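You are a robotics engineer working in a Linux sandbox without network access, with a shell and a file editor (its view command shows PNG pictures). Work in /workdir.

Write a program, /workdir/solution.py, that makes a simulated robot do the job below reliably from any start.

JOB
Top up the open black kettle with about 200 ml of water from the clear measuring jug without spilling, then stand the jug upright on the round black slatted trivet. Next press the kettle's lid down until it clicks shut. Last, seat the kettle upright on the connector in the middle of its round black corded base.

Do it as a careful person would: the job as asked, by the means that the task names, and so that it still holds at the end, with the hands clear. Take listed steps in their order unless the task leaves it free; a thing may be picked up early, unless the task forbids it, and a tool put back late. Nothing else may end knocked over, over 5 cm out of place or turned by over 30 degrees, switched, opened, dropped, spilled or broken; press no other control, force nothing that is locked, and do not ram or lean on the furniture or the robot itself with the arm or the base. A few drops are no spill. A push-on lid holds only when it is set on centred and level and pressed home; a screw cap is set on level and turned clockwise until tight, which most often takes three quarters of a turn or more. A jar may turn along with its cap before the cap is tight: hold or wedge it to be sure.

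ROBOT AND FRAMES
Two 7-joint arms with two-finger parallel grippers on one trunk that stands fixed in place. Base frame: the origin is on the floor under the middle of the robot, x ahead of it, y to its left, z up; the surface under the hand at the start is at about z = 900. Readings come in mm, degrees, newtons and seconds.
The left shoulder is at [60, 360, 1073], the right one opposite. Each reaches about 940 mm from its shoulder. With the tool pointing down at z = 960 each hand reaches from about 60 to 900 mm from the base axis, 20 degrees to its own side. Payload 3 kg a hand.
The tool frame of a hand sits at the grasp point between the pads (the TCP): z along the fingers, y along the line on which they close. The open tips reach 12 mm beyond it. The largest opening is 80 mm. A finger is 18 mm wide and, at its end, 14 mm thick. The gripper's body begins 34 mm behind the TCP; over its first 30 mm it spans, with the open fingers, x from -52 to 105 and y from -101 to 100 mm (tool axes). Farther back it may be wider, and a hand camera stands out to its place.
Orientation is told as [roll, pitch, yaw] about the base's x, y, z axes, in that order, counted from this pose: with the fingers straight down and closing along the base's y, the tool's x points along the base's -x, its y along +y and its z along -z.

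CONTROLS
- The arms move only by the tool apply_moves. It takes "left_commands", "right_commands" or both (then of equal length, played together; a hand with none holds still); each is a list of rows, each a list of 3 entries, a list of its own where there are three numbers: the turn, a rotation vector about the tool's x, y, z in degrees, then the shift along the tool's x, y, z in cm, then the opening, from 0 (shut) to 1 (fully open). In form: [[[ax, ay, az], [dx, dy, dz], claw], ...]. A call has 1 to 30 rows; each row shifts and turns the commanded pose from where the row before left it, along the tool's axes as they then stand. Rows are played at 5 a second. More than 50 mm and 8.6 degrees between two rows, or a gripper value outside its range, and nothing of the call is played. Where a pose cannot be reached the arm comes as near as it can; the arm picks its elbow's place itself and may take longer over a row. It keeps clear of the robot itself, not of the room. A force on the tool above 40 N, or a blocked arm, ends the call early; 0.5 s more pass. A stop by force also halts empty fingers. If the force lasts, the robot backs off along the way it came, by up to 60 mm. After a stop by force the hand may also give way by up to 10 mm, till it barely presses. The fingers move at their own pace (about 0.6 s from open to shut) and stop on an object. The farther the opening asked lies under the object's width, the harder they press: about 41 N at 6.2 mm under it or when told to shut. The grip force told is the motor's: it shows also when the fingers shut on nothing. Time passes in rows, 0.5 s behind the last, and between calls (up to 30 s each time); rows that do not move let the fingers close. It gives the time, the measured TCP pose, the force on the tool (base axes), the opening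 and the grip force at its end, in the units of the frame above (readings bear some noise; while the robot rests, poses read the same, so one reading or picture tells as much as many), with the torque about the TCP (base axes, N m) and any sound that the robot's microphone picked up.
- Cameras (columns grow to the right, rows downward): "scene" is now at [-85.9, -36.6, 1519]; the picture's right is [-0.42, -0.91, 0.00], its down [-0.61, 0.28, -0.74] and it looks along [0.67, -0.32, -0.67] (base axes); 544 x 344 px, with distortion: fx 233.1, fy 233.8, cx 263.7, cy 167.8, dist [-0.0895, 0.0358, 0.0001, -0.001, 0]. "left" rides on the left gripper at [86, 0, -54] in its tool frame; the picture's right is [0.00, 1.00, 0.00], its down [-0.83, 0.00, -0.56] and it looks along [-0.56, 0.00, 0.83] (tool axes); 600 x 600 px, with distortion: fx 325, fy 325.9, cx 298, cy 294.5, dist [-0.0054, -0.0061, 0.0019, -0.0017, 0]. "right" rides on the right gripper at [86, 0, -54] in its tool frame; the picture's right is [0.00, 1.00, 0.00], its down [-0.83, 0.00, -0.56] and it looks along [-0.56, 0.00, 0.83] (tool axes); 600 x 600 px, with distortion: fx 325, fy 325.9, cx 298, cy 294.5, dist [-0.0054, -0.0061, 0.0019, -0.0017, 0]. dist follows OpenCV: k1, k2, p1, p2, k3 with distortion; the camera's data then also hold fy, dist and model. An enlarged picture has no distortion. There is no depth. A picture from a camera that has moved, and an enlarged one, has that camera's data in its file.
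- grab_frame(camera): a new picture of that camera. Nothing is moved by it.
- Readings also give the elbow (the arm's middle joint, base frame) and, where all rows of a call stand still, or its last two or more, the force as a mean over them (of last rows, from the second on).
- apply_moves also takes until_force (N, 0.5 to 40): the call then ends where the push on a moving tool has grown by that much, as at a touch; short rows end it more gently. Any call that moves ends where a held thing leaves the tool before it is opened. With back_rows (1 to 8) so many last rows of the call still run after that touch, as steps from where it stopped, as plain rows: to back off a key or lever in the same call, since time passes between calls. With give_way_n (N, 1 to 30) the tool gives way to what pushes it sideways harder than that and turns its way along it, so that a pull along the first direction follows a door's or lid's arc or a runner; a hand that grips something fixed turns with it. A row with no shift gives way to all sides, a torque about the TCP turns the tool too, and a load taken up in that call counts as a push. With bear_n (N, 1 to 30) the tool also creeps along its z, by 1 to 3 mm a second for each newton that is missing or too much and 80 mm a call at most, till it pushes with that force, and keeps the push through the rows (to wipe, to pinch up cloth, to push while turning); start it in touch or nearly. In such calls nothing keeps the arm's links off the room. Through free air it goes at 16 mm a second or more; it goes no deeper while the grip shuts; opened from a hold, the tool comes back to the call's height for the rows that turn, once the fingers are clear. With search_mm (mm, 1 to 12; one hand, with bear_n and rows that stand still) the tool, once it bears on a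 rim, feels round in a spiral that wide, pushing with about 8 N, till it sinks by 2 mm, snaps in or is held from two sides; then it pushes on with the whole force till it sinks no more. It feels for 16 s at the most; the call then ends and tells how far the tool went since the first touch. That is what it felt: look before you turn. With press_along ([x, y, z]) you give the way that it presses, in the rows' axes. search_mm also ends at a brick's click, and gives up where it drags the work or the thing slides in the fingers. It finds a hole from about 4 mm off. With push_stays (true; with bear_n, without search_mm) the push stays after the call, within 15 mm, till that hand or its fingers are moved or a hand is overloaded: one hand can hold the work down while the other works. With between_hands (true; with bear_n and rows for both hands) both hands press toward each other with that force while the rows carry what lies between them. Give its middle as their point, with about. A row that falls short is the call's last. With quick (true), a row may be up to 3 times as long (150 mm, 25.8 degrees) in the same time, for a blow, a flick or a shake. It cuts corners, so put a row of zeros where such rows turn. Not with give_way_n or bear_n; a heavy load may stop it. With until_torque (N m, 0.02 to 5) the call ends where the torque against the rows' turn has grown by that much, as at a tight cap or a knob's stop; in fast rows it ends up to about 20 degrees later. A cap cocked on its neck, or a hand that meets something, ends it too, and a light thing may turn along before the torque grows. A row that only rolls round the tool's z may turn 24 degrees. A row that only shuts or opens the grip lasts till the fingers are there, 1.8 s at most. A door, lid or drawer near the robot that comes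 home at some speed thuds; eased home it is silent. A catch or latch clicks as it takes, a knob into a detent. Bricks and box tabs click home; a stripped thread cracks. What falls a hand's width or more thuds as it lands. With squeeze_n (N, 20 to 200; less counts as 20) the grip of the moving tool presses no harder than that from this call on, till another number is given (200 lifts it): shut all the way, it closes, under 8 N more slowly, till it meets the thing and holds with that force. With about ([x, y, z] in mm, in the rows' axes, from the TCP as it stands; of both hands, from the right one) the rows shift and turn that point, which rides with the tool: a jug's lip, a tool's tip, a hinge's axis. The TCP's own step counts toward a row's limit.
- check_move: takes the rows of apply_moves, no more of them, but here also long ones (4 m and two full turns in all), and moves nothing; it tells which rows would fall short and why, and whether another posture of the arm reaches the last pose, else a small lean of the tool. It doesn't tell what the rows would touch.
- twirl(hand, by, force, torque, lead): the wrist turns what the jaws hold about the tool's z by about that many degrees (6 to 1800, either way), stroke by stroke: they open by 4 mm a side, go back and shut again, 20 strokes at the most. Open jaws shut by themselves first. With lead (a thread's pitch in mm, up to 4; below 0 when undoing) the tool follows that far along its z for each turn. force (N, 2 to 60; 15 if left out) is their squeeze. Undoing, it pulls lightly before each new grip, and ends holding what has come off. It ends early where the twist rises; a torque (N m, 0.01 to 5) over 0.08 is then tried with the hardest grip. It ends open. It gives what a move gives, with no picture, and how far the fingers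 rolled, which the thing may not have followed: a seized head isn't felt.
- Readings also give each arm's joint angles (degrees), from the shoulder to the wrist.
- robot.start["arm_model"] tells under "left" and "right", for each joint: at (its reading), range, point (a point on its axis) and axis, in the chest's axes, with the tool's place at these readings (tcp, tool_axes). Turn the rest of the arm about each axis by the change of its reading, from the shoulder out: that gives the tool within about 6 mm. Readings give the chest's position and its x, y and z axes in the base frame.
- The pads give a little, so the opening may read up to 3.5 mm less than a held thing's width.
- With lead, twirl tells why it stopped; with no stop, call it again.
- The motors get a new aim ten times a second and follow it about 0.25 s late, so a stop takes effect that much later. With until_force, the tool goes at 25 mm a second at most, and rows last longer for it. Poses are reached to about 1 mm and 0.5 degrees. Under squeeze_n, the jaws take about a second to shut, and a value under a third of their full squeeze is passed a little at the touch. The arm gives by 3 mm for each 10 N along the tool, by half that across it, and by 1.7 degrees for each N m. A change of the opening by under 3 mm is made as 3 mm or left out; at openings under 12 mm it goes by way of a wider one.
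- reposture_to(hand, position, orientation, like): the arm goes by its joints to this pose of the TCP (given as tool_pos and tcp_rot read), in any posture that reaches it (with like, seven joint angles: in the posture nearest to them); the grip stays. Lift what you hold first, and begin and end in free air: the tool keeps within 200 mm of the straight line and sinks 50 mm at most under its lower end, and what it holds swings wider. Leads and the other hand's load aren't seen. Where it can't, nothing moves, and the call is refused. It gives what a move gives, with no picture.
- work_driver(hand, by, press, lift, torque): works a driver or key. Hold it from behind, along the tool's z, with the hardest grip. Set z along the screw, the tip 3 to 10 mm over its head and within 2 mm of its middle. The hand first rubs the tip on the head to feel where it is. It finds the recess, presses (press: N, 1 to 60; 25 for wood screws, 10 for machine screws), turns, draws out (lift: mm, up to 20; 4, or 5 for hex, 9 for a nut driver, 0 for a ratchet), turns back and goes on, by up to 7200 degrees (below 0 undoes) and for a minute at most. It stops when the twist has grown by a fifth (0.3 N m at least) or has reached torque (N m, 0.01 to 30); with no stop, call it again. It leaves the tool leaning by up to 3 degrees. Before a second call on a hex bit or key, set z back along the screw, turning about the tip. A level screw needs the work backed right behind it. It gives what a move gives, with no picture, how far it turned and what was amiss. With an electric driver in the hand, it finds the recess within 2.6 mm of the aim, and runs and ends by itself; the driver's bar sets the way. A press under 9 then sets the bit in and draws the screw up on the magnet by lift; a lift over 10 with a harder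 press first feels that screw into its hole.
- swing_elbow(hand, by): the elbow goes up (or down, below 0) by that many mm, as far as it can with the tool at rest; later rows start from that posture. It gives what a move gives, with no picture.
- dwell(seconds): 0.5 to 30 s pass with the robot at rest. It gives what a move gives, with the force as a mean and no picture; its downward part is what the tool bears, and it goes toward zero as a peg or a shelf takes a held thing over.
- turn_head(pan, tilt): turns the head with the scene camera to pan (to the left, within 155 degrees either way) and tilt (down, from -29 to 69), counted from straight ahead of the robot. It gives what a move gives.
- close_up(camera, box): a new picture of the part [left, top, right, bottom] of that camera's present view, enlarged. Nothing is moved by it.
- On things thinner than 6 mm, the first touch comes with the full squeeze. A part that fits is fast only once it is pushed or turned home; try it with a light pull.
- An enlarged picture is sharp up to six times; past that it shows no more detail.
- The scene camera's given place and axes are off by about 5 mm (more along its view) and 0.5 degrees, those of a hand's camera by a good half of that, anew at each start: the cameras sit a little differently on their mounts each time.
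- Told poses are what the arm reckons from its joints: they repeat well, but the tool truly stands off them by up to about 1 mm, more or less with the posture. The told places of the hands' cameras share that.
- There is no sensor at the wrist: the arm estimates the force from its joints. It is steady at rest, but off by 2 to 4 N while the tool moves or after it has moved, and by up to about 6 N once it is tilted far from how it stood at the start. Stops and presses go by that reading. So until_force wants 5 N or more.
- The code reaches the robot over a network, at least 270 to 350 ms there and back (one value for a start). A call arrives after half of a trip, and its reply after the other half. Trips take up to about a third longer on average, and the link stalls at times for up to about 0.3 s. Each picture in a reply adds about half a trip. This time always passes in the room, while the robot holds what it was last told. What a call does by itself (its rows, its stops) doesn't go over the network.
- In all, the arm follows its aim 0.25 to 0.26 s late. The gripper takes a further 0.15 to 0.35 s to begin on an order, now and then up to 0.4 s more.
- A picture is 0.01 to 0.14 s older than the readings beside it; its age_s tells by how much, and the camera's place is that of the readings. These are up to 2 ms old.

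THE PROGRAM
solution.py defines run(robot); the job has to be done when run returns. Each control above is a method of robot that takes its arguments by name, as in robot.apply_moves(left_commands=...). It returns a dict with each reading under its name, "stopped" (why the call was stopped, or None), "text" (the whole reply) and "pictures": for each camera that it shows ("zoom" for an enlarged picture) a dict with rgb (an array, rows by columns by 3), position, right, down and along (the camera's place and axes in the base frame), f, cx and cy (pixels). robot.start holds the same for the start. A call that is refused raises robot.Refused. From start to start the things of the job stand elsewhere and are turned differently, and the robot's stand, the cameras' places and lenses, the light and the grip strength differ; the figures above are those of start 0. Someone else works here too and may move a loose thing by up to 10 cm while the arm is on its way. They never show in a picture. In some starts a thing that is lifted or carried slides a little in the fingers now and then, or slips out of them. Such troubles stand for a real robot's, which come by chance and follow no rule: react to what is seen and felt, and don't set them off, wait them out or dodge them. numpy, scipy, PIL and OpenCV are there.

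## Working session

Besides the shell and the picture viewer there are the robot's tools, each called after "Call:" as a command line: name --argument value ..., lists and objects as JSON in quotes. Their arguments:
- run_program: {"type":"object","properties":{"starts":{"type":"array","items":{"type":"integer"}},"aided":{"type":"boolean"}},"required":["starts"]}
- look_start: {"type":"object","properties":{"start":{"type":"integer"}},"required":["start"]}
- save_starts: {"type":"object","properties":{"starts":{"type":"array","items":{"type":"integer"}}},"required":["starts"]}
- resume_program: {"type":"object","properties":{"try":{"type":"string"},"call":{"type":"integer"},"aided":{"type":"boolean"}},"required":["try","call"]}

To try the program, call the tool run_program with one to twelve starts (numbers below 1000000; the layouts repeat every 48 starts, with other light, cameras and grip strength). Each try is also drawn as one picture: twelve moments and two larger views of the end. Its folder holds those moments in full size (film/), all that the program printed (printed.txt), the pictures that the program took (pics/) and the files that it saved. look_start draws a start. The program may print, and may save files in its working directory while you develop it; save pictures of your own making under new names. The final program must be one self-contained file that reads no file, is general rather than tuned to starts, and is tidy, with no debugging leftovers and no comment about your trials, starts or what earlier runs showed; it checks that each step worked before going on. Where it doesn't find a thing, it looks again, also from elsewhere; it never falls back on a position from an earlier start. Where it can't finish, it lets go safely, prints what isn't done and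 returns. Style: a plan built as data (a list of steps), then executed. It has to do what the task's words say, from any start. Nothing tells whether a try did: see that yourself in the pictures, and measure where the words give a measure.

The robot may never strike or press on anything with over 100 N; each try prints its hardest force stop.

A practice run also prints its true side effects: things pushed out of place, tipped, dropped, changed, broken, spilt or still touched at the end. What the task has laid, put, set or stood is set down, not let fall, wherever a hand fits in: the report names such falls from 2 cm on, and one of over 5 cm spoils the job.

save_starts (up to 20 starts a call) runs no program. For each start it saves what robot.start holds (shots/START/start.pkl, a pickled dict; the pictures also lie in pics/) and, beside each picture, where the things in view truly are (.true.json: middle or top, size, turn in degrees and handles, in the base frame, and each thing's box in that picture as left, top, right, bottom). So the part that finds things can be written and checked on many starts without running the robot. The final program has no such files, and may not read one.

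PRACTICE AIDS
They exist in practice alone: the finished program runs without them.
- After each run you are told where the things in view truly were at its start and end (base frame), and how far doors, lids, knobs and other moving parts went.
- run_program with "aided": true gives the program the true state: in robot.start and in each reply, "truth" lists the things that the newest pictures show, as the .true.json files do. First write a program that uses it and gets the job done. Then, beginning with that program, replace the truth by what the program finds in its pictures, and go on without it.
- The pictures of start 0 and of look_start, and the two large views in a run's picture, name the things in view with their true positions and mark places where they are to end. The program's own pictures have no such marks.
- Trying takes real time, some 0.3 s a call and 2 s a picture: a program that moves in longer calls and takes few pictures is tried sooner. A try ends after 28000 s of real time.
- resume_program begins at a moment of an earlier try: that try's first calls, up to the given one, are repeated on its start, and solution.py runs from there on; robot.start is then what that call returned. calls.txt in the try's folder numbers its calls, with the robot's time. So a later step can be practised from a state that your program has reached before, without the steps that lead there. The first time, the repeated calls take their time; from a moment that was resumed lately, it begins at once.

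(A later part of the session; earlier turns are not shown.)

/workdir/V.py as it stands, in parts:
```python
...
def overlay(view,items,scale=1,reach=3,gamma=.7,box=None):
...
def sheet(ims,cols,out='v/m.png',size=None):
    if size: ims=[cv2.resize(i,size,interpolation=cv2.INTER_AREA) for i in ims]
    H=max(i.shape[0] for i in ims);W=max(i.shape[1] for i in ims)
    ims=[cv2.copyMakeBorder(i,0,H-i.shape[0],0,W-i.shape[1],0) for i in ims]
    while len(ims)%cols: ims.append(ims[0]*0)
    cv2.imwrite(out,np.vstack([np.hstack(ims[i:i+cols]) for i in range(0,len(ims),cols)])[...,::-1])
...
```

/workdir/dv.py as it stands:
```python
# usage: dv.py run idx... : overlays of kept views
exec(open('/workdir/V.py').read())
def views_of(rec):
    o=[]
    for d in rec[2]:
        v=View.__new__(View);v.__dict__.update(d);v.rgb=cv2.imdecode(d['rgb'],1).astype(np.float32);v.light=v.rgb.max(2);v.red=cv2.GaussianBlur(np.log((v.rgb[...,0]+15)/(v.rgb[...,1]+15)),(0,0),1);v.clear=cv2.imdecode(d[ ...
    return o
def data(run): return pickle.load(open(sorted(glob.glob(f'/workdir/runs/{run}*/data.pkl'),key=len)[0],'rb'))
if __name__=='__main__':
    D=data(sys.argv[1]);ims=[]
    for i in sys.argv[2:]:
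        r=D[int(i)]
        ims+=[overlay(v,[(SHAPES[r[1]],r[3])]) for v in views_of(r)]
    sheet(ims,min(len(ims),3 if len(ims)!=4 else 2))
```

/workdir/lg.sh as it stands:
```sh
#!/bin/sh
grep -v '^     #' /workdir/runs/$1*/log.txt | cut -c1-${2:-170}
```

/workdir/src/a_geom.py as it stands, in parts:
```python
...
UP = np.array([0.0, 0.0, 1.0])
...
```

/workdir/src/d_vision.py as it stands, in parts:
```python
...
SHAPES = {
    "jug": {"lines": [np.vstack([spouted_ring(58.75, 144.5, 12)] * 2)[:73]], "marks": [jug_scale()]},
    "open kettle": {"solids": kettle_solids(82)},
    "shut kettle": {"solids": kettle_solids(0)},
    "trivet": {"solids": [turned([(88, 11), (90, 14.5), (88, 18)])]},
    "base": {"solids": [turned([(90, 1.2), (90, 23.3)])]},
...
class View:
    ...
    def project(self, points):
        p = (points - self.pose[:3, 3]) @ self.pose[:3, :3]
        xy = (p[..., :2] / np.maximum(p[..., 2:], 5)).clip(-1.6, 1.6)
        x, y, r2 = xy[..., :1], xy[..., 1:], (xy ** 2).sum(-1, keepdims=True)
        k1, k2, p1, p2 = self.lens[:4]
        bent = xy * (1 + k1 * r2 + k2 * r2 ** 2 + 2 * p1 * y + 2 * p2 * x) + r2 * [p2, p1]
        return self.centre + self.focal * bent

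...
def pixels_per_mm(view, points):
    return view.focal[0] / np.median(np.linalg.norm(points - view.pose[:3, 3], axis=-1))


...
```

```bash
cd /workdir && for f in runs/029*/log.txt runs/03[039]*/log.txt; do echo -n "$(dirname $f | cut -d/ -f2) "; sed -n '/== seat/,$p' $f | grep -E 'set down|seated' | cut -c1-44 | tr '\n' ' '; echo; done; cat > /tmp/t.py <<'E'
import sys;sys.argv=['x']
exec(open('/workdir/dv.py').read().split("if __name__")[0])
ims=[]
for s in (147,149,151,148,152,153):
    D=data(f'039_start{s}')
    R=[r for r in D if r[1]=='base' and r[0] in('search','stays')]
    for r in (R[-4:-3]+[r for r in R if r[0]=='stays'][:1]):
        v=views_of(r)[0];c=v.project(r[3][:3,3]+15*UP);k=pixels_per_mm(v,r[3][None,:3,3])*110
        M=np.float32([[k/200,0,c[0]-k],[0,k/200,c[1]-k]])
        im=cv2.warpAffine(v.rgb,M,(400,400),flags=cv2.INTER_CUBIC|cv2.WARP_INVERSE_MAP)
        ims.append((255*(im/160).clip(0,1)**.5).astype(np.uint8))
sheet(ims,4)
E
python3 /tmp/t.py
```

```text
029_start49   seated [ 739.3  222.4  919.6 -166.     0.3 
029_start54   seated [ 686.4  275.1  918.6 -161.7   -0.9 
029_start60   seated [ 859.5  292.9  919.7 -158.9   -0.2 
029_start68   seated [ 778.5  331.2  922.2 -140.9   -2.6 
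029_start87   seated [ 907.8  340.9  920.2 -151.    -0.1 
029_start92   seated [ 828.5  343.8  922.2 -140.9    1.4 
030_start110   seated [ 797.3  159.   919.2 -155.2   -1.  
030_start111   seated [ 942.7  325.9  918.9 -151.1   -0.6 
030_start112   seated [ 958.7  289.6  918.2 -147.7   -0.8 
030_start114   seated [ 861.3  319.9  919.3 -148.9   -1.  
030_start117 
030_start118   seated [ 761.4  128.8  919.3 -156.3    0.2 
030_start119   seated [ 897.2  216.6  918.8 -110.8    0.9 
030_start121 
030_start123   seated [931.7 381.1 923.3 164.5   0.3] lea 
030_start124   seated [ 829.9  344.5  921.7 -172.     1.4 
030_start126   seated [ 750.4  282.9  918.4 -157.7   -0.9 
030_start127   seated [ 904.8  243.1  918.9 -153.1   -0.7 
033_start128 
033_start131   set down over 0.5   seated [878.9 264.4 918.5 156.2  -0.3] lea 
033_start132   set down over 8.1   seated [841.7 351.1 912.8 178.7   2.6] lea   set down over 3.3 
033_start134   set down over -2.1   seated [699.8 237.6 918.7 172.4  -0.3] lea 
033_start137   set down over 0.9   seated [900.1 339.6 918.3 178.    0.5] lea 
033_start138   set down over -2.7   seated [ 815.9  271.   923.7 -152.    -0.9 
033_start139   set down over 0.4   seated [906.  293.1 919.  153.6   0.1] lea 
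033_start141   set down over 0.9   seated [ 905.6  256.4  920.1 -120.9   -0.5 
033_start142   set down over 4.8   seated [ 910.7  240.3  917.2 -159.1   -1.2 
033_start143   set down over 1.0   seated [ 725.3  216.6  918.9 -169.6   -0.1 
033_start165   set down over -1.4   seated [ 843.5  352.4  921.7 -141.2   -1.6 
033_start169   set down over 2.2   seated [894.8 325.8 920.1 172.9  -2.8] lea 
039_start144   set down over -1.3   seated [-0.2 -3.2  2.8] lean 0.5 kettle [  
039_start146   set down over 1.7   seated [ 3.1 -0.6  3. ] lean 1.5 kettle [8 
039_start147   set down over 8.8   seated [ 1.  -2.8  7.4] lean 3.0 kettle [    set down over 10.7   seated [-5.4  4.  10.4] lean 6.7 kettle [  
039_start148   set down over 0.2   seated [2.1 0.6 2.1] lean 0.3 kettle [ 758 
039_start149   set down over 7.3   seated [2.8 6.9 9.4] lean 3.9 kettle [945.   set down over -4.2   seated [14.4  0.2  6.6] lean 4.5 kettle [9 
039_start151   set down over -0.7   seated [-0.5 -0.9  0.6] lean 0.8 kettle [7 
039_start152   set down over 2.4   seated [ 2.4 -1.6  1.6] lean 1.0 kettle [  
039_start153   set down over 0.3   seated [ 0.7 -0.2  1. ] lean 0.9 kettle [  
039_start170   set down over 8.5   seated [10.5 15.8  9.9] lean 3.7 kettle [9 
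039_start176   set down over 2.5   seated [7.3 1.8 2.2] lean 3.3 kettle [ 663   set down over -3.8   seated [6.4 2.  2.3] lean 2.7 kettle [ 663 
039_start177 
039_start180   set down over 6.2   seated [1.  4.6 2.3] lean 1.0 kettle [ 848 
```

View /workdir/v/m.png

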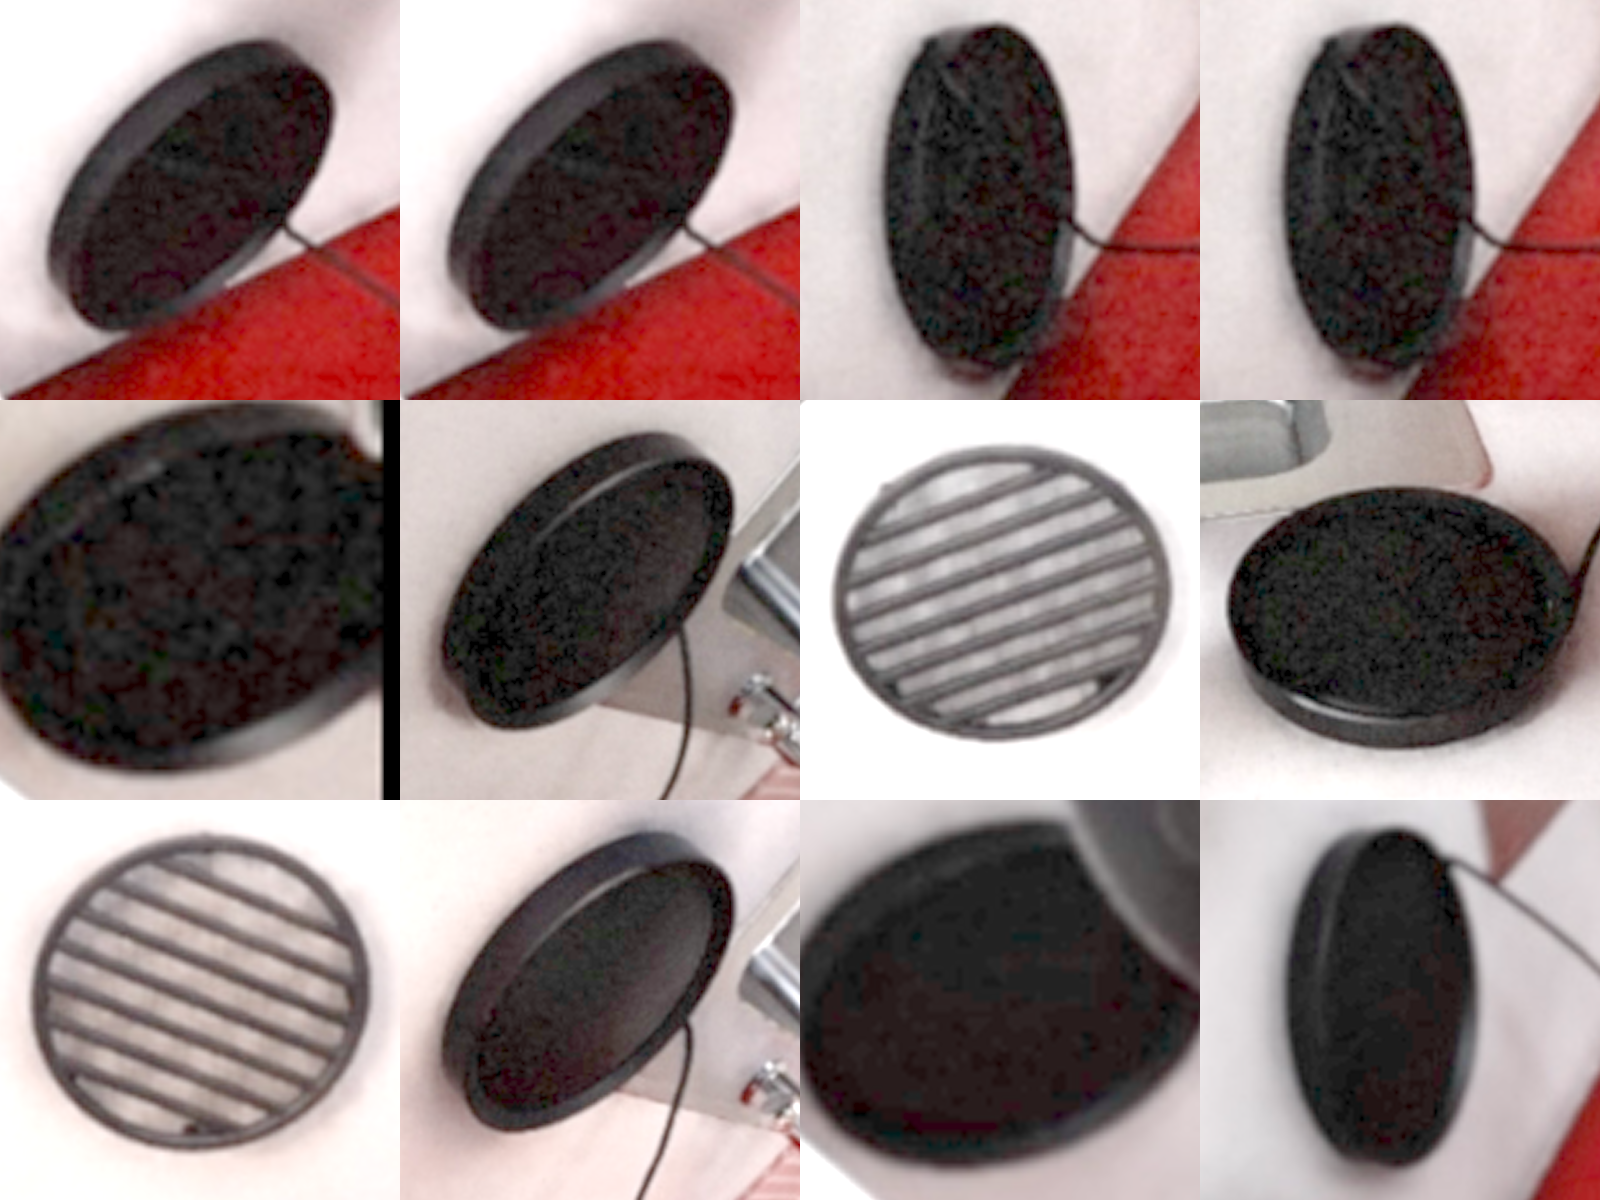

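```bash
cd /workdir && ./lg.sh 039_start149 190 | grep -v 'posture off' | grep -v '^  search' | sed -n '96,130p'; python3 -c "
import cv2,numpy as np
ims=[cv2.imread(f'runs/039_start{s}/film.png')[600:] for s in (149,147,170)]
cv2.imwrite('v/m.png',np.vstack(ims))"
```

```text
  advanced [942.2 285.4 959.2 -98.3  -0.3] [ -11.   47.   37.   70. -137.   43. -152.] w 25.1
   still base 0.95 40 by 3.1
  stays base True [942.1 285.5   0. ] true None
  in_hand kettle [ 918.2  243.   941.9 -111.5   17.5] roll -5.5 0.48 moved [ -5.3  -1.3  -1.4  -7.2 -14.7 -13.2] true None
  in_hand kettle [942.  276.  943.1 -95.3  -0.3] roll 5.8 0.67 moved [  1.4   1.9   0.7  -2.1 -14.7   3.6] true None
  let go [943.8 287.5 914.2 -95.4  -3.2] F [-2.3, -8.1, -7.7] call 197
  set down over -4.2
   ! refused reposture_to posture_to was refused: it found no way there; nothing moved right [ 15.   21.3  34.9  82.  -92.6  53.1 -78.8] -> [  23.8   44.7   38.4   40.4  -55.1   54.4 -114.5]
  watch right kettle [ 751.  118. 1320.] 41.9s
  watch left kettle [ 826.  370. 1252.] 21.4s
  confirmed kettle [957.3 287.4 924.9 -89.9  -6. ] true None
  seated [14.4  0.2  6.6] lean 4.5 kettle [957.3 287.4 924.9 -89.9  -6. ] base [942.6 288.1 902. ] true None None
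TROUBLE the kettle stands off the middle of its base call 212
== seat the kettle on its base t 534.7 call 222
  arranged ['kettle'] 0.1s []
TROUBLE it is out of reach call 222
== seat the kettle on its base t 538.0 call 226
  arranged ['kettle'] 0.1s []
TROUBLE it is out of reach call 226
== seat the kettle on its base t 541.3 call 230
  arranged ['kettle'] 0.1s []
TROUBLE it is out of reach call 230
end t 548.6
```

View /workdir/v/m.png

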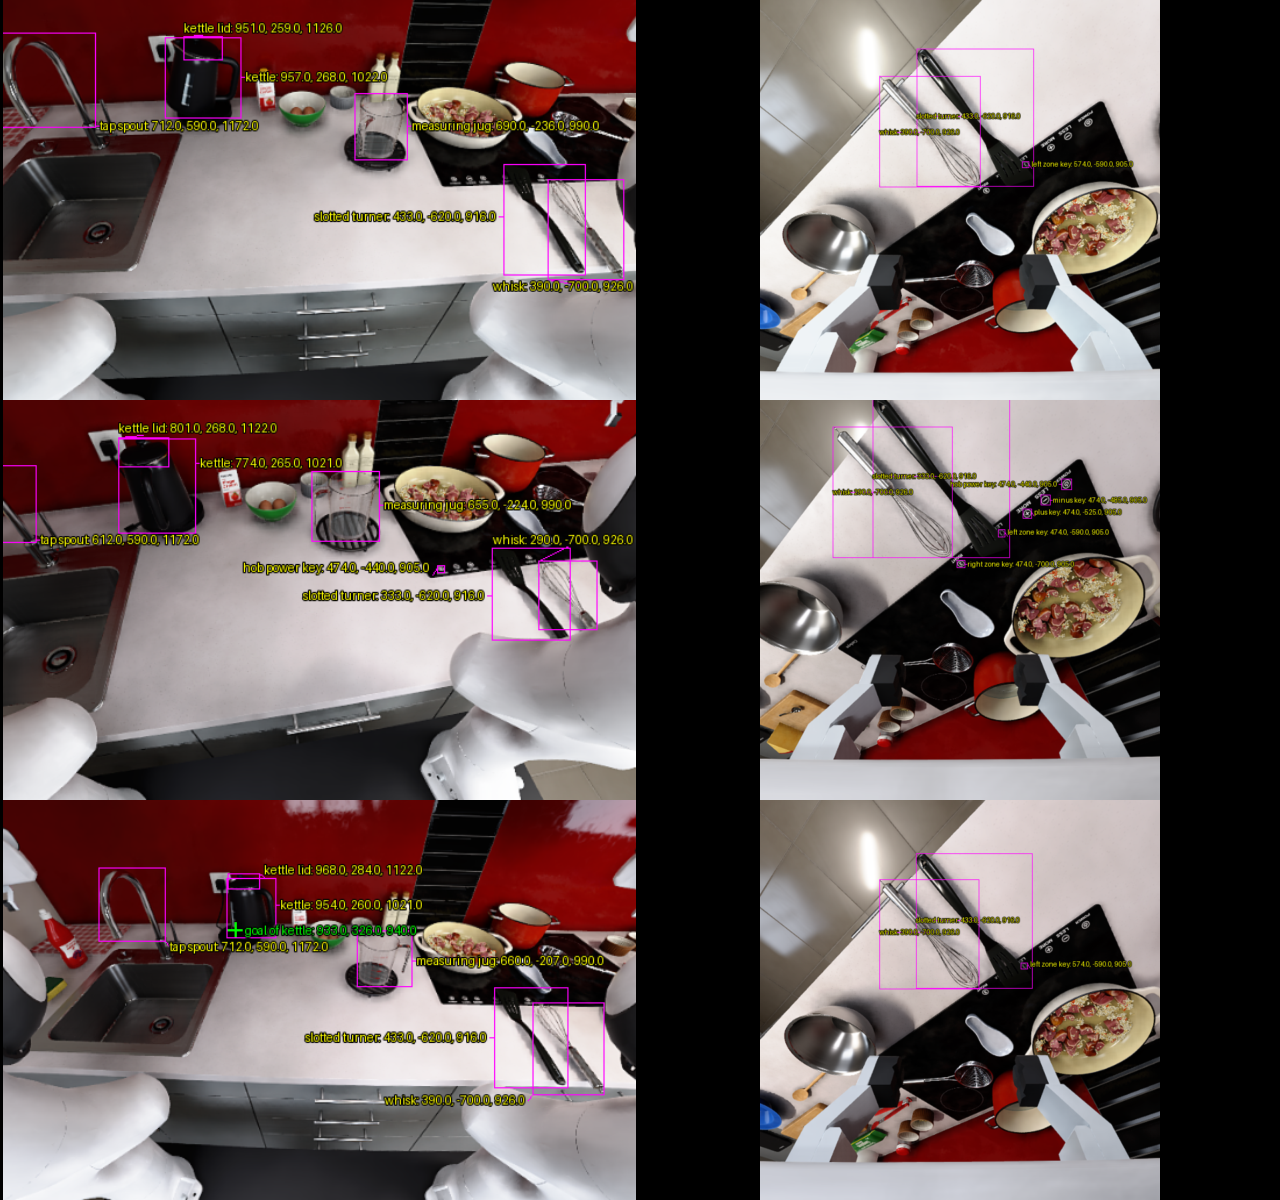

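```bash
cd /workdir && grep -A1 'in_hand kettle' runs/039_start149/log.txt | grep '#' | tr '\n' ' '; grep -A1 'in_hand kettle' runs/039_start147/log.txt | grep '#' | tr '\n' ' '; cat > /tmp/t.py <<'E'
import sys;sys.argv=['x']
exec(open('/workdir/dv.py').read().split("if __name__")[0])
ims=[]
D=data('039_start149');R=[r for r in D if r[0]=='hand' and 'kettle' in r[1]]
for r in R[2:6]: ims+=[overlay(v,[(SHAPES[r[1]],r[3])]) for v in views_of(r)]
sheet(ims,4,size=(450,450))
E
python3 /tmp/t.py
```

```text
     #41 call 138      #44 call 146      #45 call 149      #48 call 183      #51 call 192      #52 call 195      #27 call 115      #30 call 122      #31 call 125      #34 call 157      #37 call 163      #38 call 166 
```

View /workdir/v/m.png

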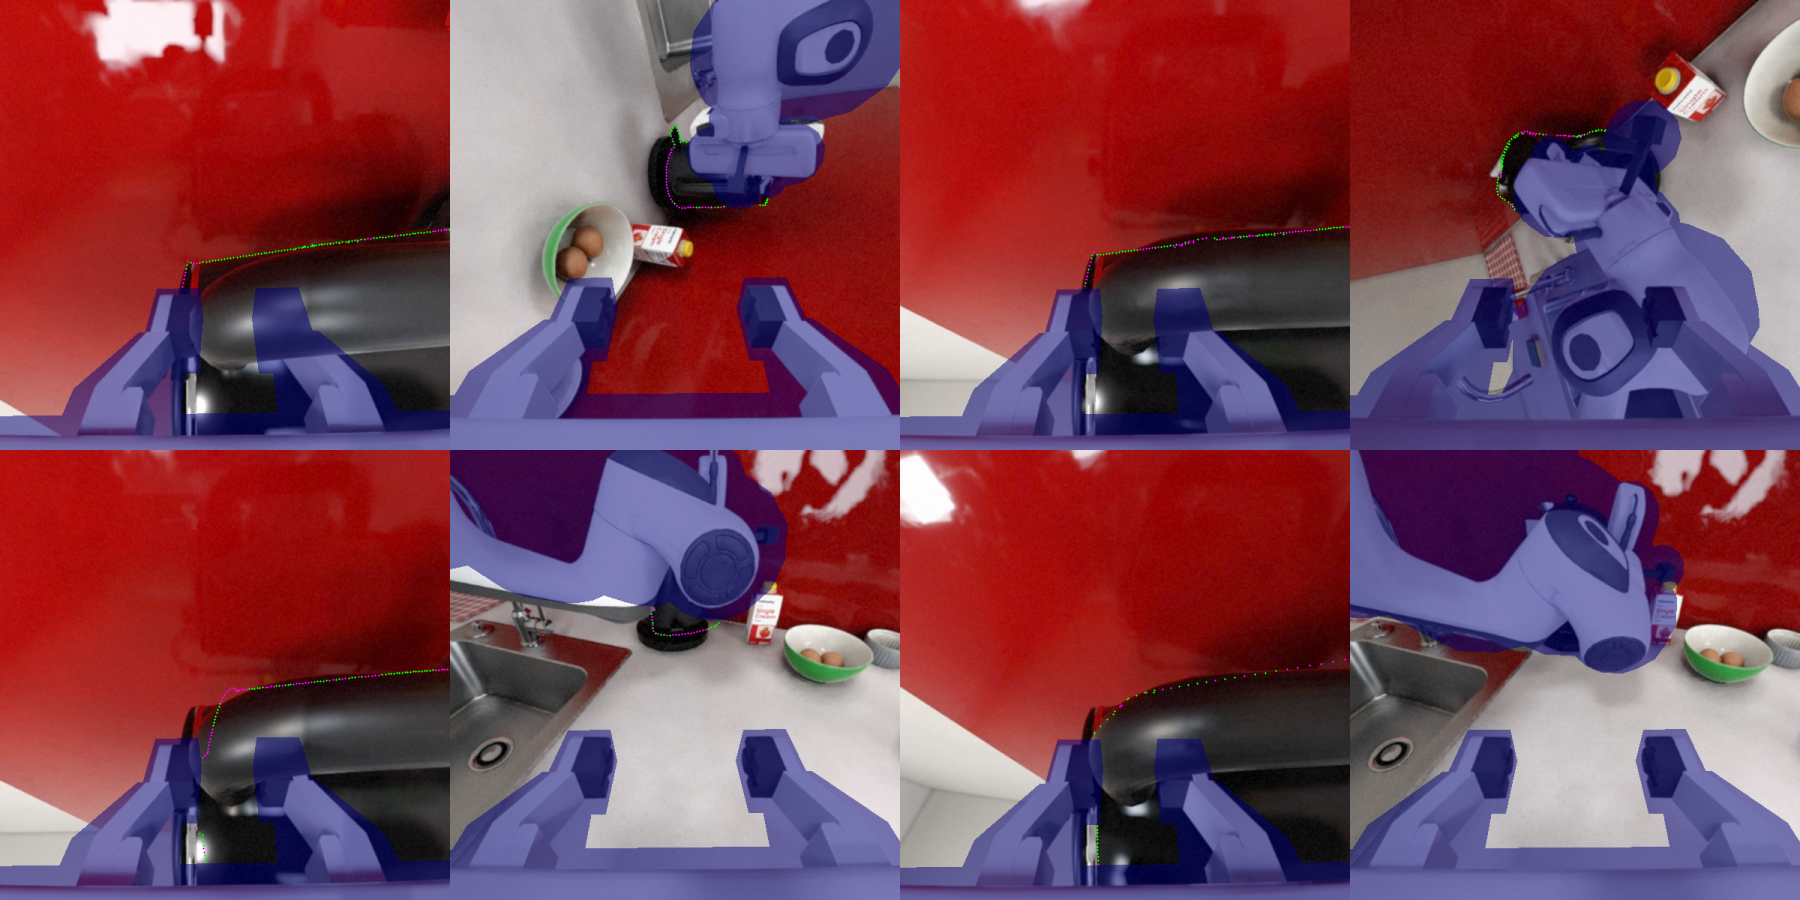

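```bash
cd /workdir && ./lg.sh 039_start170 170 | sed -n '/== seat/,$p' | grep -v 'posture off' | head -42; echo; ./lg.sh 039_start177 200 | grep -v 'posture off' | sed -n '8,40p'
```

```text
== seat the kettle on its base t 204.6 call 68
  watch left base [ 806.  379. 1263.] 3.9s
  search base [933.  326.1 899.2   2.2] 1.00 101 | [965.  348.4 897.2   3.4] 0.41 96 err 
  arranged ['kettle'] 0.6s ('kettle', 'left', [81.0, 0.0, 179.0], [-0.4, 0.9, 0.0], 'ease 13.9 cost 0.7', [876.0, 310.0, 916.0, -99.0, 0.0])
  watch right kettle [ 592.  -11. 1234.] 6.8s
  search shut kettle [512.3 114.3 -74.4] 0.68 391 | [512.2 111.6  72.9] 0.43 406 err 
  confirmed kettle [511.6 114.2 900.  -74.1  -0. ] true None
  took kettle 24.9 29.9 F [-1.4, -8.0, -13.8]
  in_hand kettle [512.7 116.6 943.3 -74.9  -1.4] roll 0.2 0.86 moved [ 1.4  0.5  0.7  0.1  0.8 -0.9] true None
  watch right base [ 741.  -86. 1206.] 8.9s
   still base 1.00 63 by 2.4
  stays base True [933.  326.2   0. ] true None
  advanced [935.4 325.3 954.4 -99.3   0.1] [  -5.   41.   21.   74. -135.   39. -142.] w 25.6
   still base 0.97 38 by 2.7
  stays base True [933.  326.2   0. ] true None
  in_hand kettle [918.2 301.7 940.5 -95.7  10.3] roll -3.9 0.62 moved [-6.4  3.9 -2.  -3.9 -9.5  2.4] true None
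  in_hand kettle [935.7 328.5 941.6 -95.9  -0.4] roll -1.8 0.58 moved [-7.5  5.  -2.3 -3.3 -8.8  1.9] true None
   ! apply_moves stopped in row 12 (left hand): the force on the tool changed by as much as was asked; the commanded pose now lies on the row's line, as far along as the 
  let go [934.8 326.6 924.3 -96.2  -0.1] F [-0.4, -8.1, -7.8] call 101
  set down over 8.5
  watch right kettle [ 670.   27. 1403.] 12.3s
  watch left kettle [ 732.  206. 1126.] 10.5s
  search shut kettle [941.9 341.  -89.6] 0.79 411 | [965.5 352.8  45. ] 0.69 216 err 
  confirmed kettle [941.9 341.  925.4 -89.6  -3.3] true None
  seated [10.5 15.8  9.9] lean 3.7 kettle [941.9 341.  925.4 -89.6  -3.3] base [930.4 325.2 899.3] true None None
TROUBLE the kettle stands off the middle of its base call 109
== seat the kettle on its base t 307.4 call 116
  arranged ['kettle'] 0.4s ('kettle', 'left', [81.0, 0.0, 179.0], [-0.4, 0.9, 0.0], 'ease 10.3 cost 0.3', [876.0, 300.0, 916.0, -90.0, 0.0])
   ! refused reposture_to posture_to was refused: it found no way there; nothing moved right [-2.   2.  14.4 72.  29.4 97.4 41.3] -> [ 4.  32.6 15.1 49.1 52.6 69.4 75.3] 
  watch right kettle [ 596.  145. 1413.] 16.5s
  search shut kettle [953.7 328.3  44.3] 0.57 302 | [970.5 345.3 -99.4] 0.53 258 err 
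  confirmed kettle [939.9 337.6 927.8 -92.6  -3.2] true None
   ! apply_moves stopped in row 9 (left hand): the held thing left the tool; the commanded pose is now the measured one []
TROUBLE the left hand was stopped: stopped in row 9 (left hand): the held thing left the tool; the commanded pose is now the measured one call 131
  let go [941.2 338.5 967.5 -92.7  -3.7] F [-2.3, -5.7, -2.0] call 131
== seat the kettle on its base t 366.1 call 141
  arranged ['kettle'] 0.4s ('kettle', 'left', [81.0, 0.0, 179.0], [-0.4, 0.9, 0.0], 'ease 13.3 cost 0.3', [875.0, 303.0, 916.0, -93.0, 0.0])
   ! refused reposture_to posture_to was refused: it found no way there; nothing moved right [17.4 -8.3 11.6 85.3  3.  83.4 57.4] -> [ 21.8  11.   23.4  76.5   3.5  41.4 
  watch right kettle [ 681.   31. 1416.] 16.6s
  search shut kettle [ 968.3  287.9 -115.3] 0.74 266 | [968.2 288.3  79.6] 0.71 306 err 
TROUBLE the kettle is not where it was call 150
== seat the kettle on its base t 407.9 call 159

  watch right kettle [ 392.   71. 1165.] 35.6s
  watch left kettle [ 460.  308. 1152.] 4.1s
  search open kettle [251.1 233.1 -59.7] 0.52 682 | [251.1 232.8 159. ] 0.41 532 err 
  confirmed kettle [251.2 233.2 900.  -59.8   0. ] true None
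  lid open 0.03 224
== have the kettle's lid open t 31.2 call 9
  watch right kettle [ 538.   44. 1167.] 9.6s
  search shut kettle [251.1 231.7 -59.5] 0.73 443 | [251.7 232.2 -34.2] 0.58 397 err 
  confirmed kettle [251.1 231.7 900.  -59.5  -0. ] true None
   ! apply_moves stopped in row 29 (left hand): the force on the tool changed by as much as was asked; the commanded pose now lies on the row's line, as far along as the tool got []
TROUBLE the lid does not come up call 22
  let go  F [-1.1, 1.9, 4.9] call 22
  search shut kettle [253.4 232.2 -59.7] 0.73 289 | [256.4 231.4 127.9] 0.52 235 err 
  search jug [ 241.5 -111.3   62. ] 0.77 166 | [ 445.  -172.7  -88.7] 0.36 129 err 
  search trivet [ 495.9 -129.8   -0. ] 0.99 148 | [ 539.2 -127.3   -0. ] 0.28 142 err 
  search base [850.  295.9 898.6   0.5] 0.87 77 | [849.6 295.5 898.9   0.4] 0.87 77 err 
== have the kettle's lid open t 95.9 call 32
  watch right kettle [ 540.   44. 1166.] 8.4s
  search shut kettle [251.1 232.3 -59.4] 0.59 444 | [251.  232.7 -19.9] 0.52 423 err 
  confirmed kettle [251.1 232.7 900.  -59.6   0. ] true None
TROUBLE the lid does not come up call 40
  let go  F [-0.2, -0.5, 1.4] call 40
  search shut kettle [253.4 232.4 -59.5] 0.73 290 | [256.7 231.2 127.9] 0.55 234 err 
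  search jug [ 241.6 -111.3   62.3] 0.70 166 | [ 444.1 -173.3   -8. ] 0.30 129 err 
  search trivet [ 495.7 -129.8    0. ] 0.99 147 | [519.7 -91.4  -0. ] 0.24 144 err 
  search base [850.3 295.6 898.7   0.6] 0.87 79 | [850.  295.6 898.6   0.5] 0.85 79 err 
== have the kettle's lid open t 131.3 call 48
  watch right kettle [ 228. -141. 1417.] 4.3s
  search shut kettle [254.7 234.5 -60.5] 0.48 407 | [251.6 233.  112.2] 0.42 430 err 
  confirmed kettle [251.1 234.  900.  -58.6   0. ] true None
TROUBLE the lid does not come up call 55
  let go  F [-2.0, -0.7, 0.8] call 55
  search shut kettle [253.3 232.4 -59.5] 0.73 288 | [257.  230.9 127.8] 0.50 232 err 
```

```bash
cd /workdir && ./lg.sh 039_start153 170 | grep -v 'posture off' | grep -v '^  search' | head -42; ./lg.sh 039_start146 150 | grep -v 'posture off' | grep -v '^  search' | head -52; grep -B7 -A3 'broke the call' runs/039_start176/log.txt runs/039_start144/log.txt -h | grep -v '#' | cut -c1-250
```

```text
== find the jug, the kettle, the trivet and the base t 0.0 call 0
  lid open 0.94 68
== have the kettle's lid open t 4.8 call 5
== pour 200 ml from the jug into the kettle t 4.8 call 5
  confirmed jug [ 352.6 -284.1  900.  -113.9    0. ] true None
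  took jug 21.8 28.7 F [1.7, 0.1, -3.5]
  advanced [ 355.  -284.4  903.   -33.9    0. ] [ 43.  42.  31.  71. -32.  61.  44.] w 21.8
  let go [ 355.4 -284.4  902.3  -33.9   -0.2] F [2.9, -0.8, 1.2] call 16
   ! refused reposture_to posture_to was refused: it found no way there; nothing moved right [-40.5 -25.    0.5 110.    0.1  95.1  -0.2] -> [-29.8 -63.8   5.1  94.   14.6
  watch right jug [ 231. -462. 1300.] 5.3s
  slid ('jug', 'left', [82.0, 0.0, 132.0], [0.3, 0.0, -1.0], 'ease 17.5 cost 0.6', [341.0, -276.0, 958.0, -33.0, 0.0]) to [ 353.7 -284.8  900.   -33.1    0. ] is [ 358.1 
  arranged ['jug', 'kettle'] 241.9s ('jug', 'right', [77.0, 0.0, 129.0], [-0.3, 0.0, -1.0], 'ease 13.7 cost 3.2', [521.0, -243.0, 965.0, 148.0, 0.0])
  confirmed jug [ 356.3 -284.8  900.   -34.6    0. ] true None
  water 256 0.39 in 170..600
  took jug 21.8 28.2 F [0.4, 2.3, -4.8]
  in_hand jug [ 377.9 -298.8  928.5  -34.7   10.7] roll 0.2 0.67 moved [  0.   -0.    0.4  -0.  -10.6   0. ] true None
  watch left kettle [ 647.  208. 1153.] 16.0s
   still open kettle 0.87 310 by 1.7
  stays kettle True [478.6  66.5 -86.8] true None
   ! apply_moves stopped in row 6 (right hand): the held thing left the tool; the commanded pose is now the measured one []
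TROUBLE the right hand was stopped: stopped in row 6 (right hand): the held thing left the tool; the commanded pose is now the measured one call 40
  let go [ 377.8 -298.8  989.4  -34.7   10.6] F [-0.5, 1.1, -0.6] call 40
== pour 200 ml from the jug into the kettle t 124.8 call 47
  arranged ['jug', 'kettle'] 2.3s ('jug', 'right', [77.0, 0.0, 129.0], [-0.3, 0.0, -1.0], 'ease 11.9 cost 3.6', [523.0, -249.0, 965.0, 163.0, 0.0])
  confirmed jug [ 414.3 -281.3  900.   -50.8    0. ] true None
   ! apply_moves stopped in row 9 (right hand): the held thing left the tool; the commanded pose is now the measured one []
TROUBLE the right hand was stopped: stopped in row 9 (right hand): the held thing left the tool; the commanded pose is now the measured one call 54
  let go [ 413.5 -281.7  937.2  -50.7    0.1] F [-0.5, 0.4, -0.8] call 54
== pour 200 ml from the jug into the kettle t 151.3 call 59
  arranged ['jug', 'kettle'] 2.3s ('jug', 'right', [77.0, 0.0, 129.0], [-0.3, 0.0, -1.0], 'ease 10.9 cost 3.6', [523.0, -249.0, 965.0, 163.0, 0.0])
  confirmed jug [ 420.7 -293.2  900.   -42.6    0. ] true None
  took jug 21.8 27.9 F [-0.6, 0.9, -5.4]
  in_hand jug [ 436.1 -307.4  928.1  -42.7    8.8] roll -0.1 0.63 moved [ 0.1 -0.  -1.1 -0.  -8.3  0. ] true None
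  watch left kettle [ 618.  228. 1164.] 26.6s
   still open kettle 0.89 244 by 2.1
  stays kettle True [478.4  66.6 -86.8] true None
  advanced [ 310.6   78.1 1103.7 -177.    20.2] [  46.  -14.   16.  107.    1.   85. -122.] w 21.8
   still open kettle 0.92 261 by 2.2
  stays kettle True [478.4  66.6 -86.8] true None
  in_hand jug [ 280.6   76.5 1100.9 -177.1   31.2] roll 0.1 0.91 moved [  1.4  -0.   -1.6  -0.  -19.3  -0. ] true None
  in_hand jug [ 301.9   78.7 1102.8 -176.6   44. ] roll -0.1 0.91 moved [  1.7  -0.   -1.9  -0.  -19.1  -0. ] true None
  in_hand jug [ 301.    78.3 1106.7 -177.4   50.3] roll 0.2 0.90 moved [  1.5  -0.   -1.5  -0.  -19.3  -0. ] true None
== find the jug, the kettle, the trivet and the base t 0.0 call 0
  lid open 1.00 14
== have the kettle's lid open t 7.8 call 6
== pour 200 ml from the jug into the kettle t 7.8 call 6
  arranged ['jug', 'kettle'] 4.1s ('jug', 'right', [77.0, 0.0, 129.0], [-0.3, 0.0, -1.0], 'ease 8.2 cost 2.9', [540.0, -146.0, 965.0, -76.0, 0.0])
  confirmed jug [ 425.8 -388.4  900.    87.3    0. ] true None
  water 279 0.41 in 170..600
  took jug 21.8 33.6 F [-0.4, -1.1, -5.9]
  in_hand jug [ 425.7 -388.4  941.4   87.3   -0.7] roll 0.1 0.70 moved [0.8 0.  0.7 0.  0.4 0. ] true None
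TROUBLE no free way with the jug call 17
  let go [ 426.3 -389.7  904.5   87.3   -1.1] F [-1.1, 1.8, 5.2] call 18
== pour 200 ml from the jug into the kettle t 66.6 call 26
  arranged ['jug', 'kettle'] 2.4s ('jug', 'right', [77.0, 0.0, 129.0], [-0.3, 0.0, -1.0], 'ease 6.9 cost 2.8', [542.0, -146.0, 965.0, -75.0, 0.0])
  confirmed jug [ 425.9 -384.7  900.    87.6    0. ] true None
  took jug 21.8 33.9 F [-0.1, 0.2, -4.7]
  in_hand jug [ 426.6 -380.1  937.8   87.6    2. ] roll -0.5 0.97 moved [ 0.   0.  -0.1 -0.  -1.8  0. ] true None
TROUBLE no free way with the jug call 35
  let go [ 426.3 -381.1  903.4   87.5   -0.8] F [-0.8, 1.8, 3.2] call 36
== pour 200 ml from the jug into the kettle t 105.0 call 44
  arranged ['jug', 'kettle'] 1.3s ('jug', 'right', [77.0, 0.0, 129.0], [-0.3, 0.0, -1.0], 'ease 6.8 cost 2.8', [542.0, -146.0, 965.0, -75.0, 0.0])
  confirmed jug [ 425.6 -378.1  900.    89.7    0. ] true None
  took jug 21.8 33.8 F [-0.1, -0.4, -5.4]
  in_hand jug [ 425.7 -372.4  937.    89.7    2.7] roll 0.0 0.96 moved [-0.1  0.   0.1 -0.  -2.5 -0. ] true None
TROUBLE no free way with the jug call 53
  let go [ 424.6 -373.1  902.8   89.7   -0.8] F [-2.3, 0.0, 1.1] call 54
== pour 200 ml from the jug into the kettle t 142.4 call 62
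  arranged ['jug', 'kettle'] 1.4s ('jug', 'right', [77.0, 0.0, 129.0], [-0.3, 0.0, -1.0], 'ease 7.5 cost 2.8', [542.0, -146.0, 965.0, -75.0, 0.0])
  confirmed jug [ 423.6 -370.8  900.    89.     0. ] true None
  took jug 21.6 34.4 F [1.0, 0.2, -3.5]
  in_hand jug [ 423.9 -341.9  909.4   88.8    9.7] roll -0.0 0.93 moved [  6.    0.  -19.7  -0.   -9.7   0. ] true None
TROUBLE the jug has slid in the fingers call 71
  let go [ 424.2 -341.6  901.1   88.6    0.1] F [0.1, -2.0, 2.7] call 72
== pour 200 ml from the jug into the kettle t 180.7 call 80
  arranged ['jug', 'kettle'] 1.3s ('jug', 'right', [77.0, 0.0, 129.0], [-0.3, 0.0, -1.0], 'ease 7.0 cost 2.8', [553.0, -141.0, 965.0, -55.0, 0.0])
  confirmed jug [ 423.  -341.8  900.    87.2    0. ] true None
  took jug 21.8 33.5 F [1.0, 0.3, -5.2]
  in_hand jug [ 423.  -337.5  938.    87.2    1.6] roll -0.1 0.86 moved [ 0.8  0.   0.4 -0.  -1.5 -0. ] true None
  watch left kettle [ 388.  431. 1095.] 39.6s
   still open kettle 0.86 334 by 3.4
  stays kettle True [ 430.5  191.5 -145.3] true None
  advanced [ 574.1   96.2 1103.7  -40.5   19.8] [ 59.  38. -40.  42.  21. 104.  72.] w 21.8
   still open kettle 0.86 390 by 3.5
  stays kettle True [ 430.5  191.5 -145.3] true None
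  in_hand jug [ 585.8   86.3 1102.4  -40.5   25.2] roll 0.3 0.76 moved [ 2.4  0.   0.7  0.  -6.9 -0. ] true None
  in_hand jug [ 579.8   88.9 1102.5  -40.4   43.9] roll -0.2 0.68 moved [ 0.5 -0.   0.5 -0.  -6.9 -0. ] true None
  in_hand jug [ 581.9   86.6 1107.7  -40.5   51. ] roll -0.2 0.66 moved [ 1.1 -0.   1.5  0.  -7.7 -0. ] true None
  in_hand jug [ 583.1   87.7 1145.   -41.    71.8] roll 0.2 0.75 moved [ 0.9 -0.   1.2  0.  -7.8 -0. ] true None
  in_hand jug [ 582.3   88.5 1153.1  -40.8   74.9] roll 0.1 0.79 moved [ 1.1 -0.   1.3  0.  -7.6 -0. ] true None
  advanced [ 422.5 -341.5  939.2   99.7    0.1] [ 65. -36. -35. 147. -40.  80. -49.] w 21.8
  in_hand jug [ 422.7 -341.6  939.5   99.7    0.4] roll 0.1 0.92 moved [ 0.4 -0.   1.7  0.  -7.9 -0. ] true None
  water 97 0.29 in 0..309
== stand the jug on the trivet t 299.1 call 118
  in_hand jug [ 200.8  -93.4 1103.4 -104.6   44.3] roll 0.2 0.82 moved [ 0.5 -0.  -0.1  0.  -5.7  0. ] true None
  in_hand jug [ 200.5  -91.8 1106.6 -104.6   49.9] roll 0.1 0.86 moved [ 0.7 -0.  -0.4 -0.  -5.6 -0. ] true None
  in_hand jug [ 201.6  -92.  1146.1 -104.9   72.3] roll 0.1 0.95 moved [ 0.3  0.   0.3 -0.  -5.1  0. ] true None
   ! refused apply_moves  the controller broke the call off; the robot may have moved None [ -1.4 -27.3 -14.  142.1  42.5 110.8  13.8] -> 0 0 other [  87.8    7.9  -20.2   83.3   -7.1  140.8 -192.3]
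TROUBLE apply_moves was refused: the controller broke the call off; the robot may have moved call 31
  advanced [ 318.2 -200.8  940.5  115.5   -0.1] [ 35. -37.  18. 152.  -8.  72. -63.] w 21.8
  in_hand jug [ 318.3 -201.1  940.4  115.5   -0.1] roll 0.1 0.97 moved [-0.   0.   0.2 -0.  -5.1  0. ] true None
--
  stays kettle True [371.1  55.7  89.7] true None
  in_hand jug [ 534.8   -9.7 1102.6  -15.5   21.1] roll 0.0 0.91 moved [ 1.5  0.  -0.5  0.  -1.4  0. ] true None
  in_hand jug [ 539.5  -11.8 1103.4  -15.    43.8] roll -0.3 0.85 moved [ 1.4 -0.  -0.  -0.  -1.5 -0. ] true None
  in_hand jug [ 540.4  -11.3 1106.8  -16.    50.4] roll 0.2 0.88 moved [ 1.6 -0.   0.7  0.  -1.8 -0. ] true None
   ! refused apply_moves  the controller broke the call off; the robot may have moved None [-31.7 -29.7  19.4 133.9  50.8 108.3 -17. ] -> 0 0 other [  2.  -13.9  42.  108.6 -13.9  68.7  63.1]
TROUBLE apply_moves was refused: the controller broke the call off; the robot may have moved call 51
  advanced [ 380.7 -436.6  938.5  -35.4   -0.1] [-30.  -2.   8. 120.   8.  98.  12.] w 21.6
  in_hand jug [ 379.8 -436.   938.3  -35.4   -0.6] roll -0.1 0.95 moved [ 1.6 -0.  -0.1 -0.  -1.3  0. ] true None
```

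```bash
cd /workdir && for f in runs/029*/log.txt runs/03[039]*/log.txt; do grep "arranged \['jug', 'kettle'\]" $f | tail -1 | grep -o '\[-0\.[36], 0.0' ; done | sort | uniq -c; grep -l "arranged \['jug', 'kettle'\].*\[-0.3, 0.0" runs/029*/log.txt runs/03[039]*/log.txt | tr '\n' ' '; grep -B3 -A3 -i 'broke\|refus' runs/039_start176/calls.txt | head -20; sed -n '29,35p' runs/039_start176/calls.txt; sed -n '48,55p' runs/039_start144/calls.txt;  cat > /tmp/t.py <<'E'
import sys;sys.argv=['x']
exec(open('/workdir/dv.py').read().split("if __name__")[0])
ims=[]
D=data('039_start170');R=[r for r in D if r[0]=='hand' and 'kettle' in r[1]]
g0=np.linalg.inv(R[0][3])@R[0][5]
ims+=[overlay(v,[(SHAPES[R[0][1]],R[0][3])]) for v in views_of(R[0])]
ims+=[overlay(v,[(SHAPES[R[0][1]],R[1][5]@np.linalg.inv(g0))]) for v in views_of(R[1])]
for r in R[1:3]: ims+=[overlay(v,[(SHAPES[r[1]],r[3])]) for v in views_of(r)]
sheet(ims,4,size=(450,450))
E
python3 /tmp/t.py
```

```text
     13 [-0.3, 0.0
     28 [-0.6, 0.0
runs/029_start49/log.txt runs/029_start60/log.txt runs/029_start87/log.txt runs/030_start110/log.txt runs/030_start114/log.txt runs/030_start119/log.txt runs/030_start123/log.txt runs/030_start124/log.txt runs/033_start128/log.txt runs/033_start141/log.txt runs/039_start146/log.txt runs/039_start153/log.txt runs/039_start176/log.txt 29 109.3 s apply_moves
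30 111.2 s dwell
31 114.6 s apply_moves
32 120.3 s apply_moves
33 126.0 s apply_moves
34 131.7 s apply_moves
35 132.1 s grab_frame
48 143.3 s apply_moves
49 151.3 s apply_moves
50 153.1 s dwell
51 157.2 s apply_moves
52 163.1 s apply_moves
53 168.9 s apply_moves
54 169.2 s grab_frame
55 172.7 s apply_moves
```

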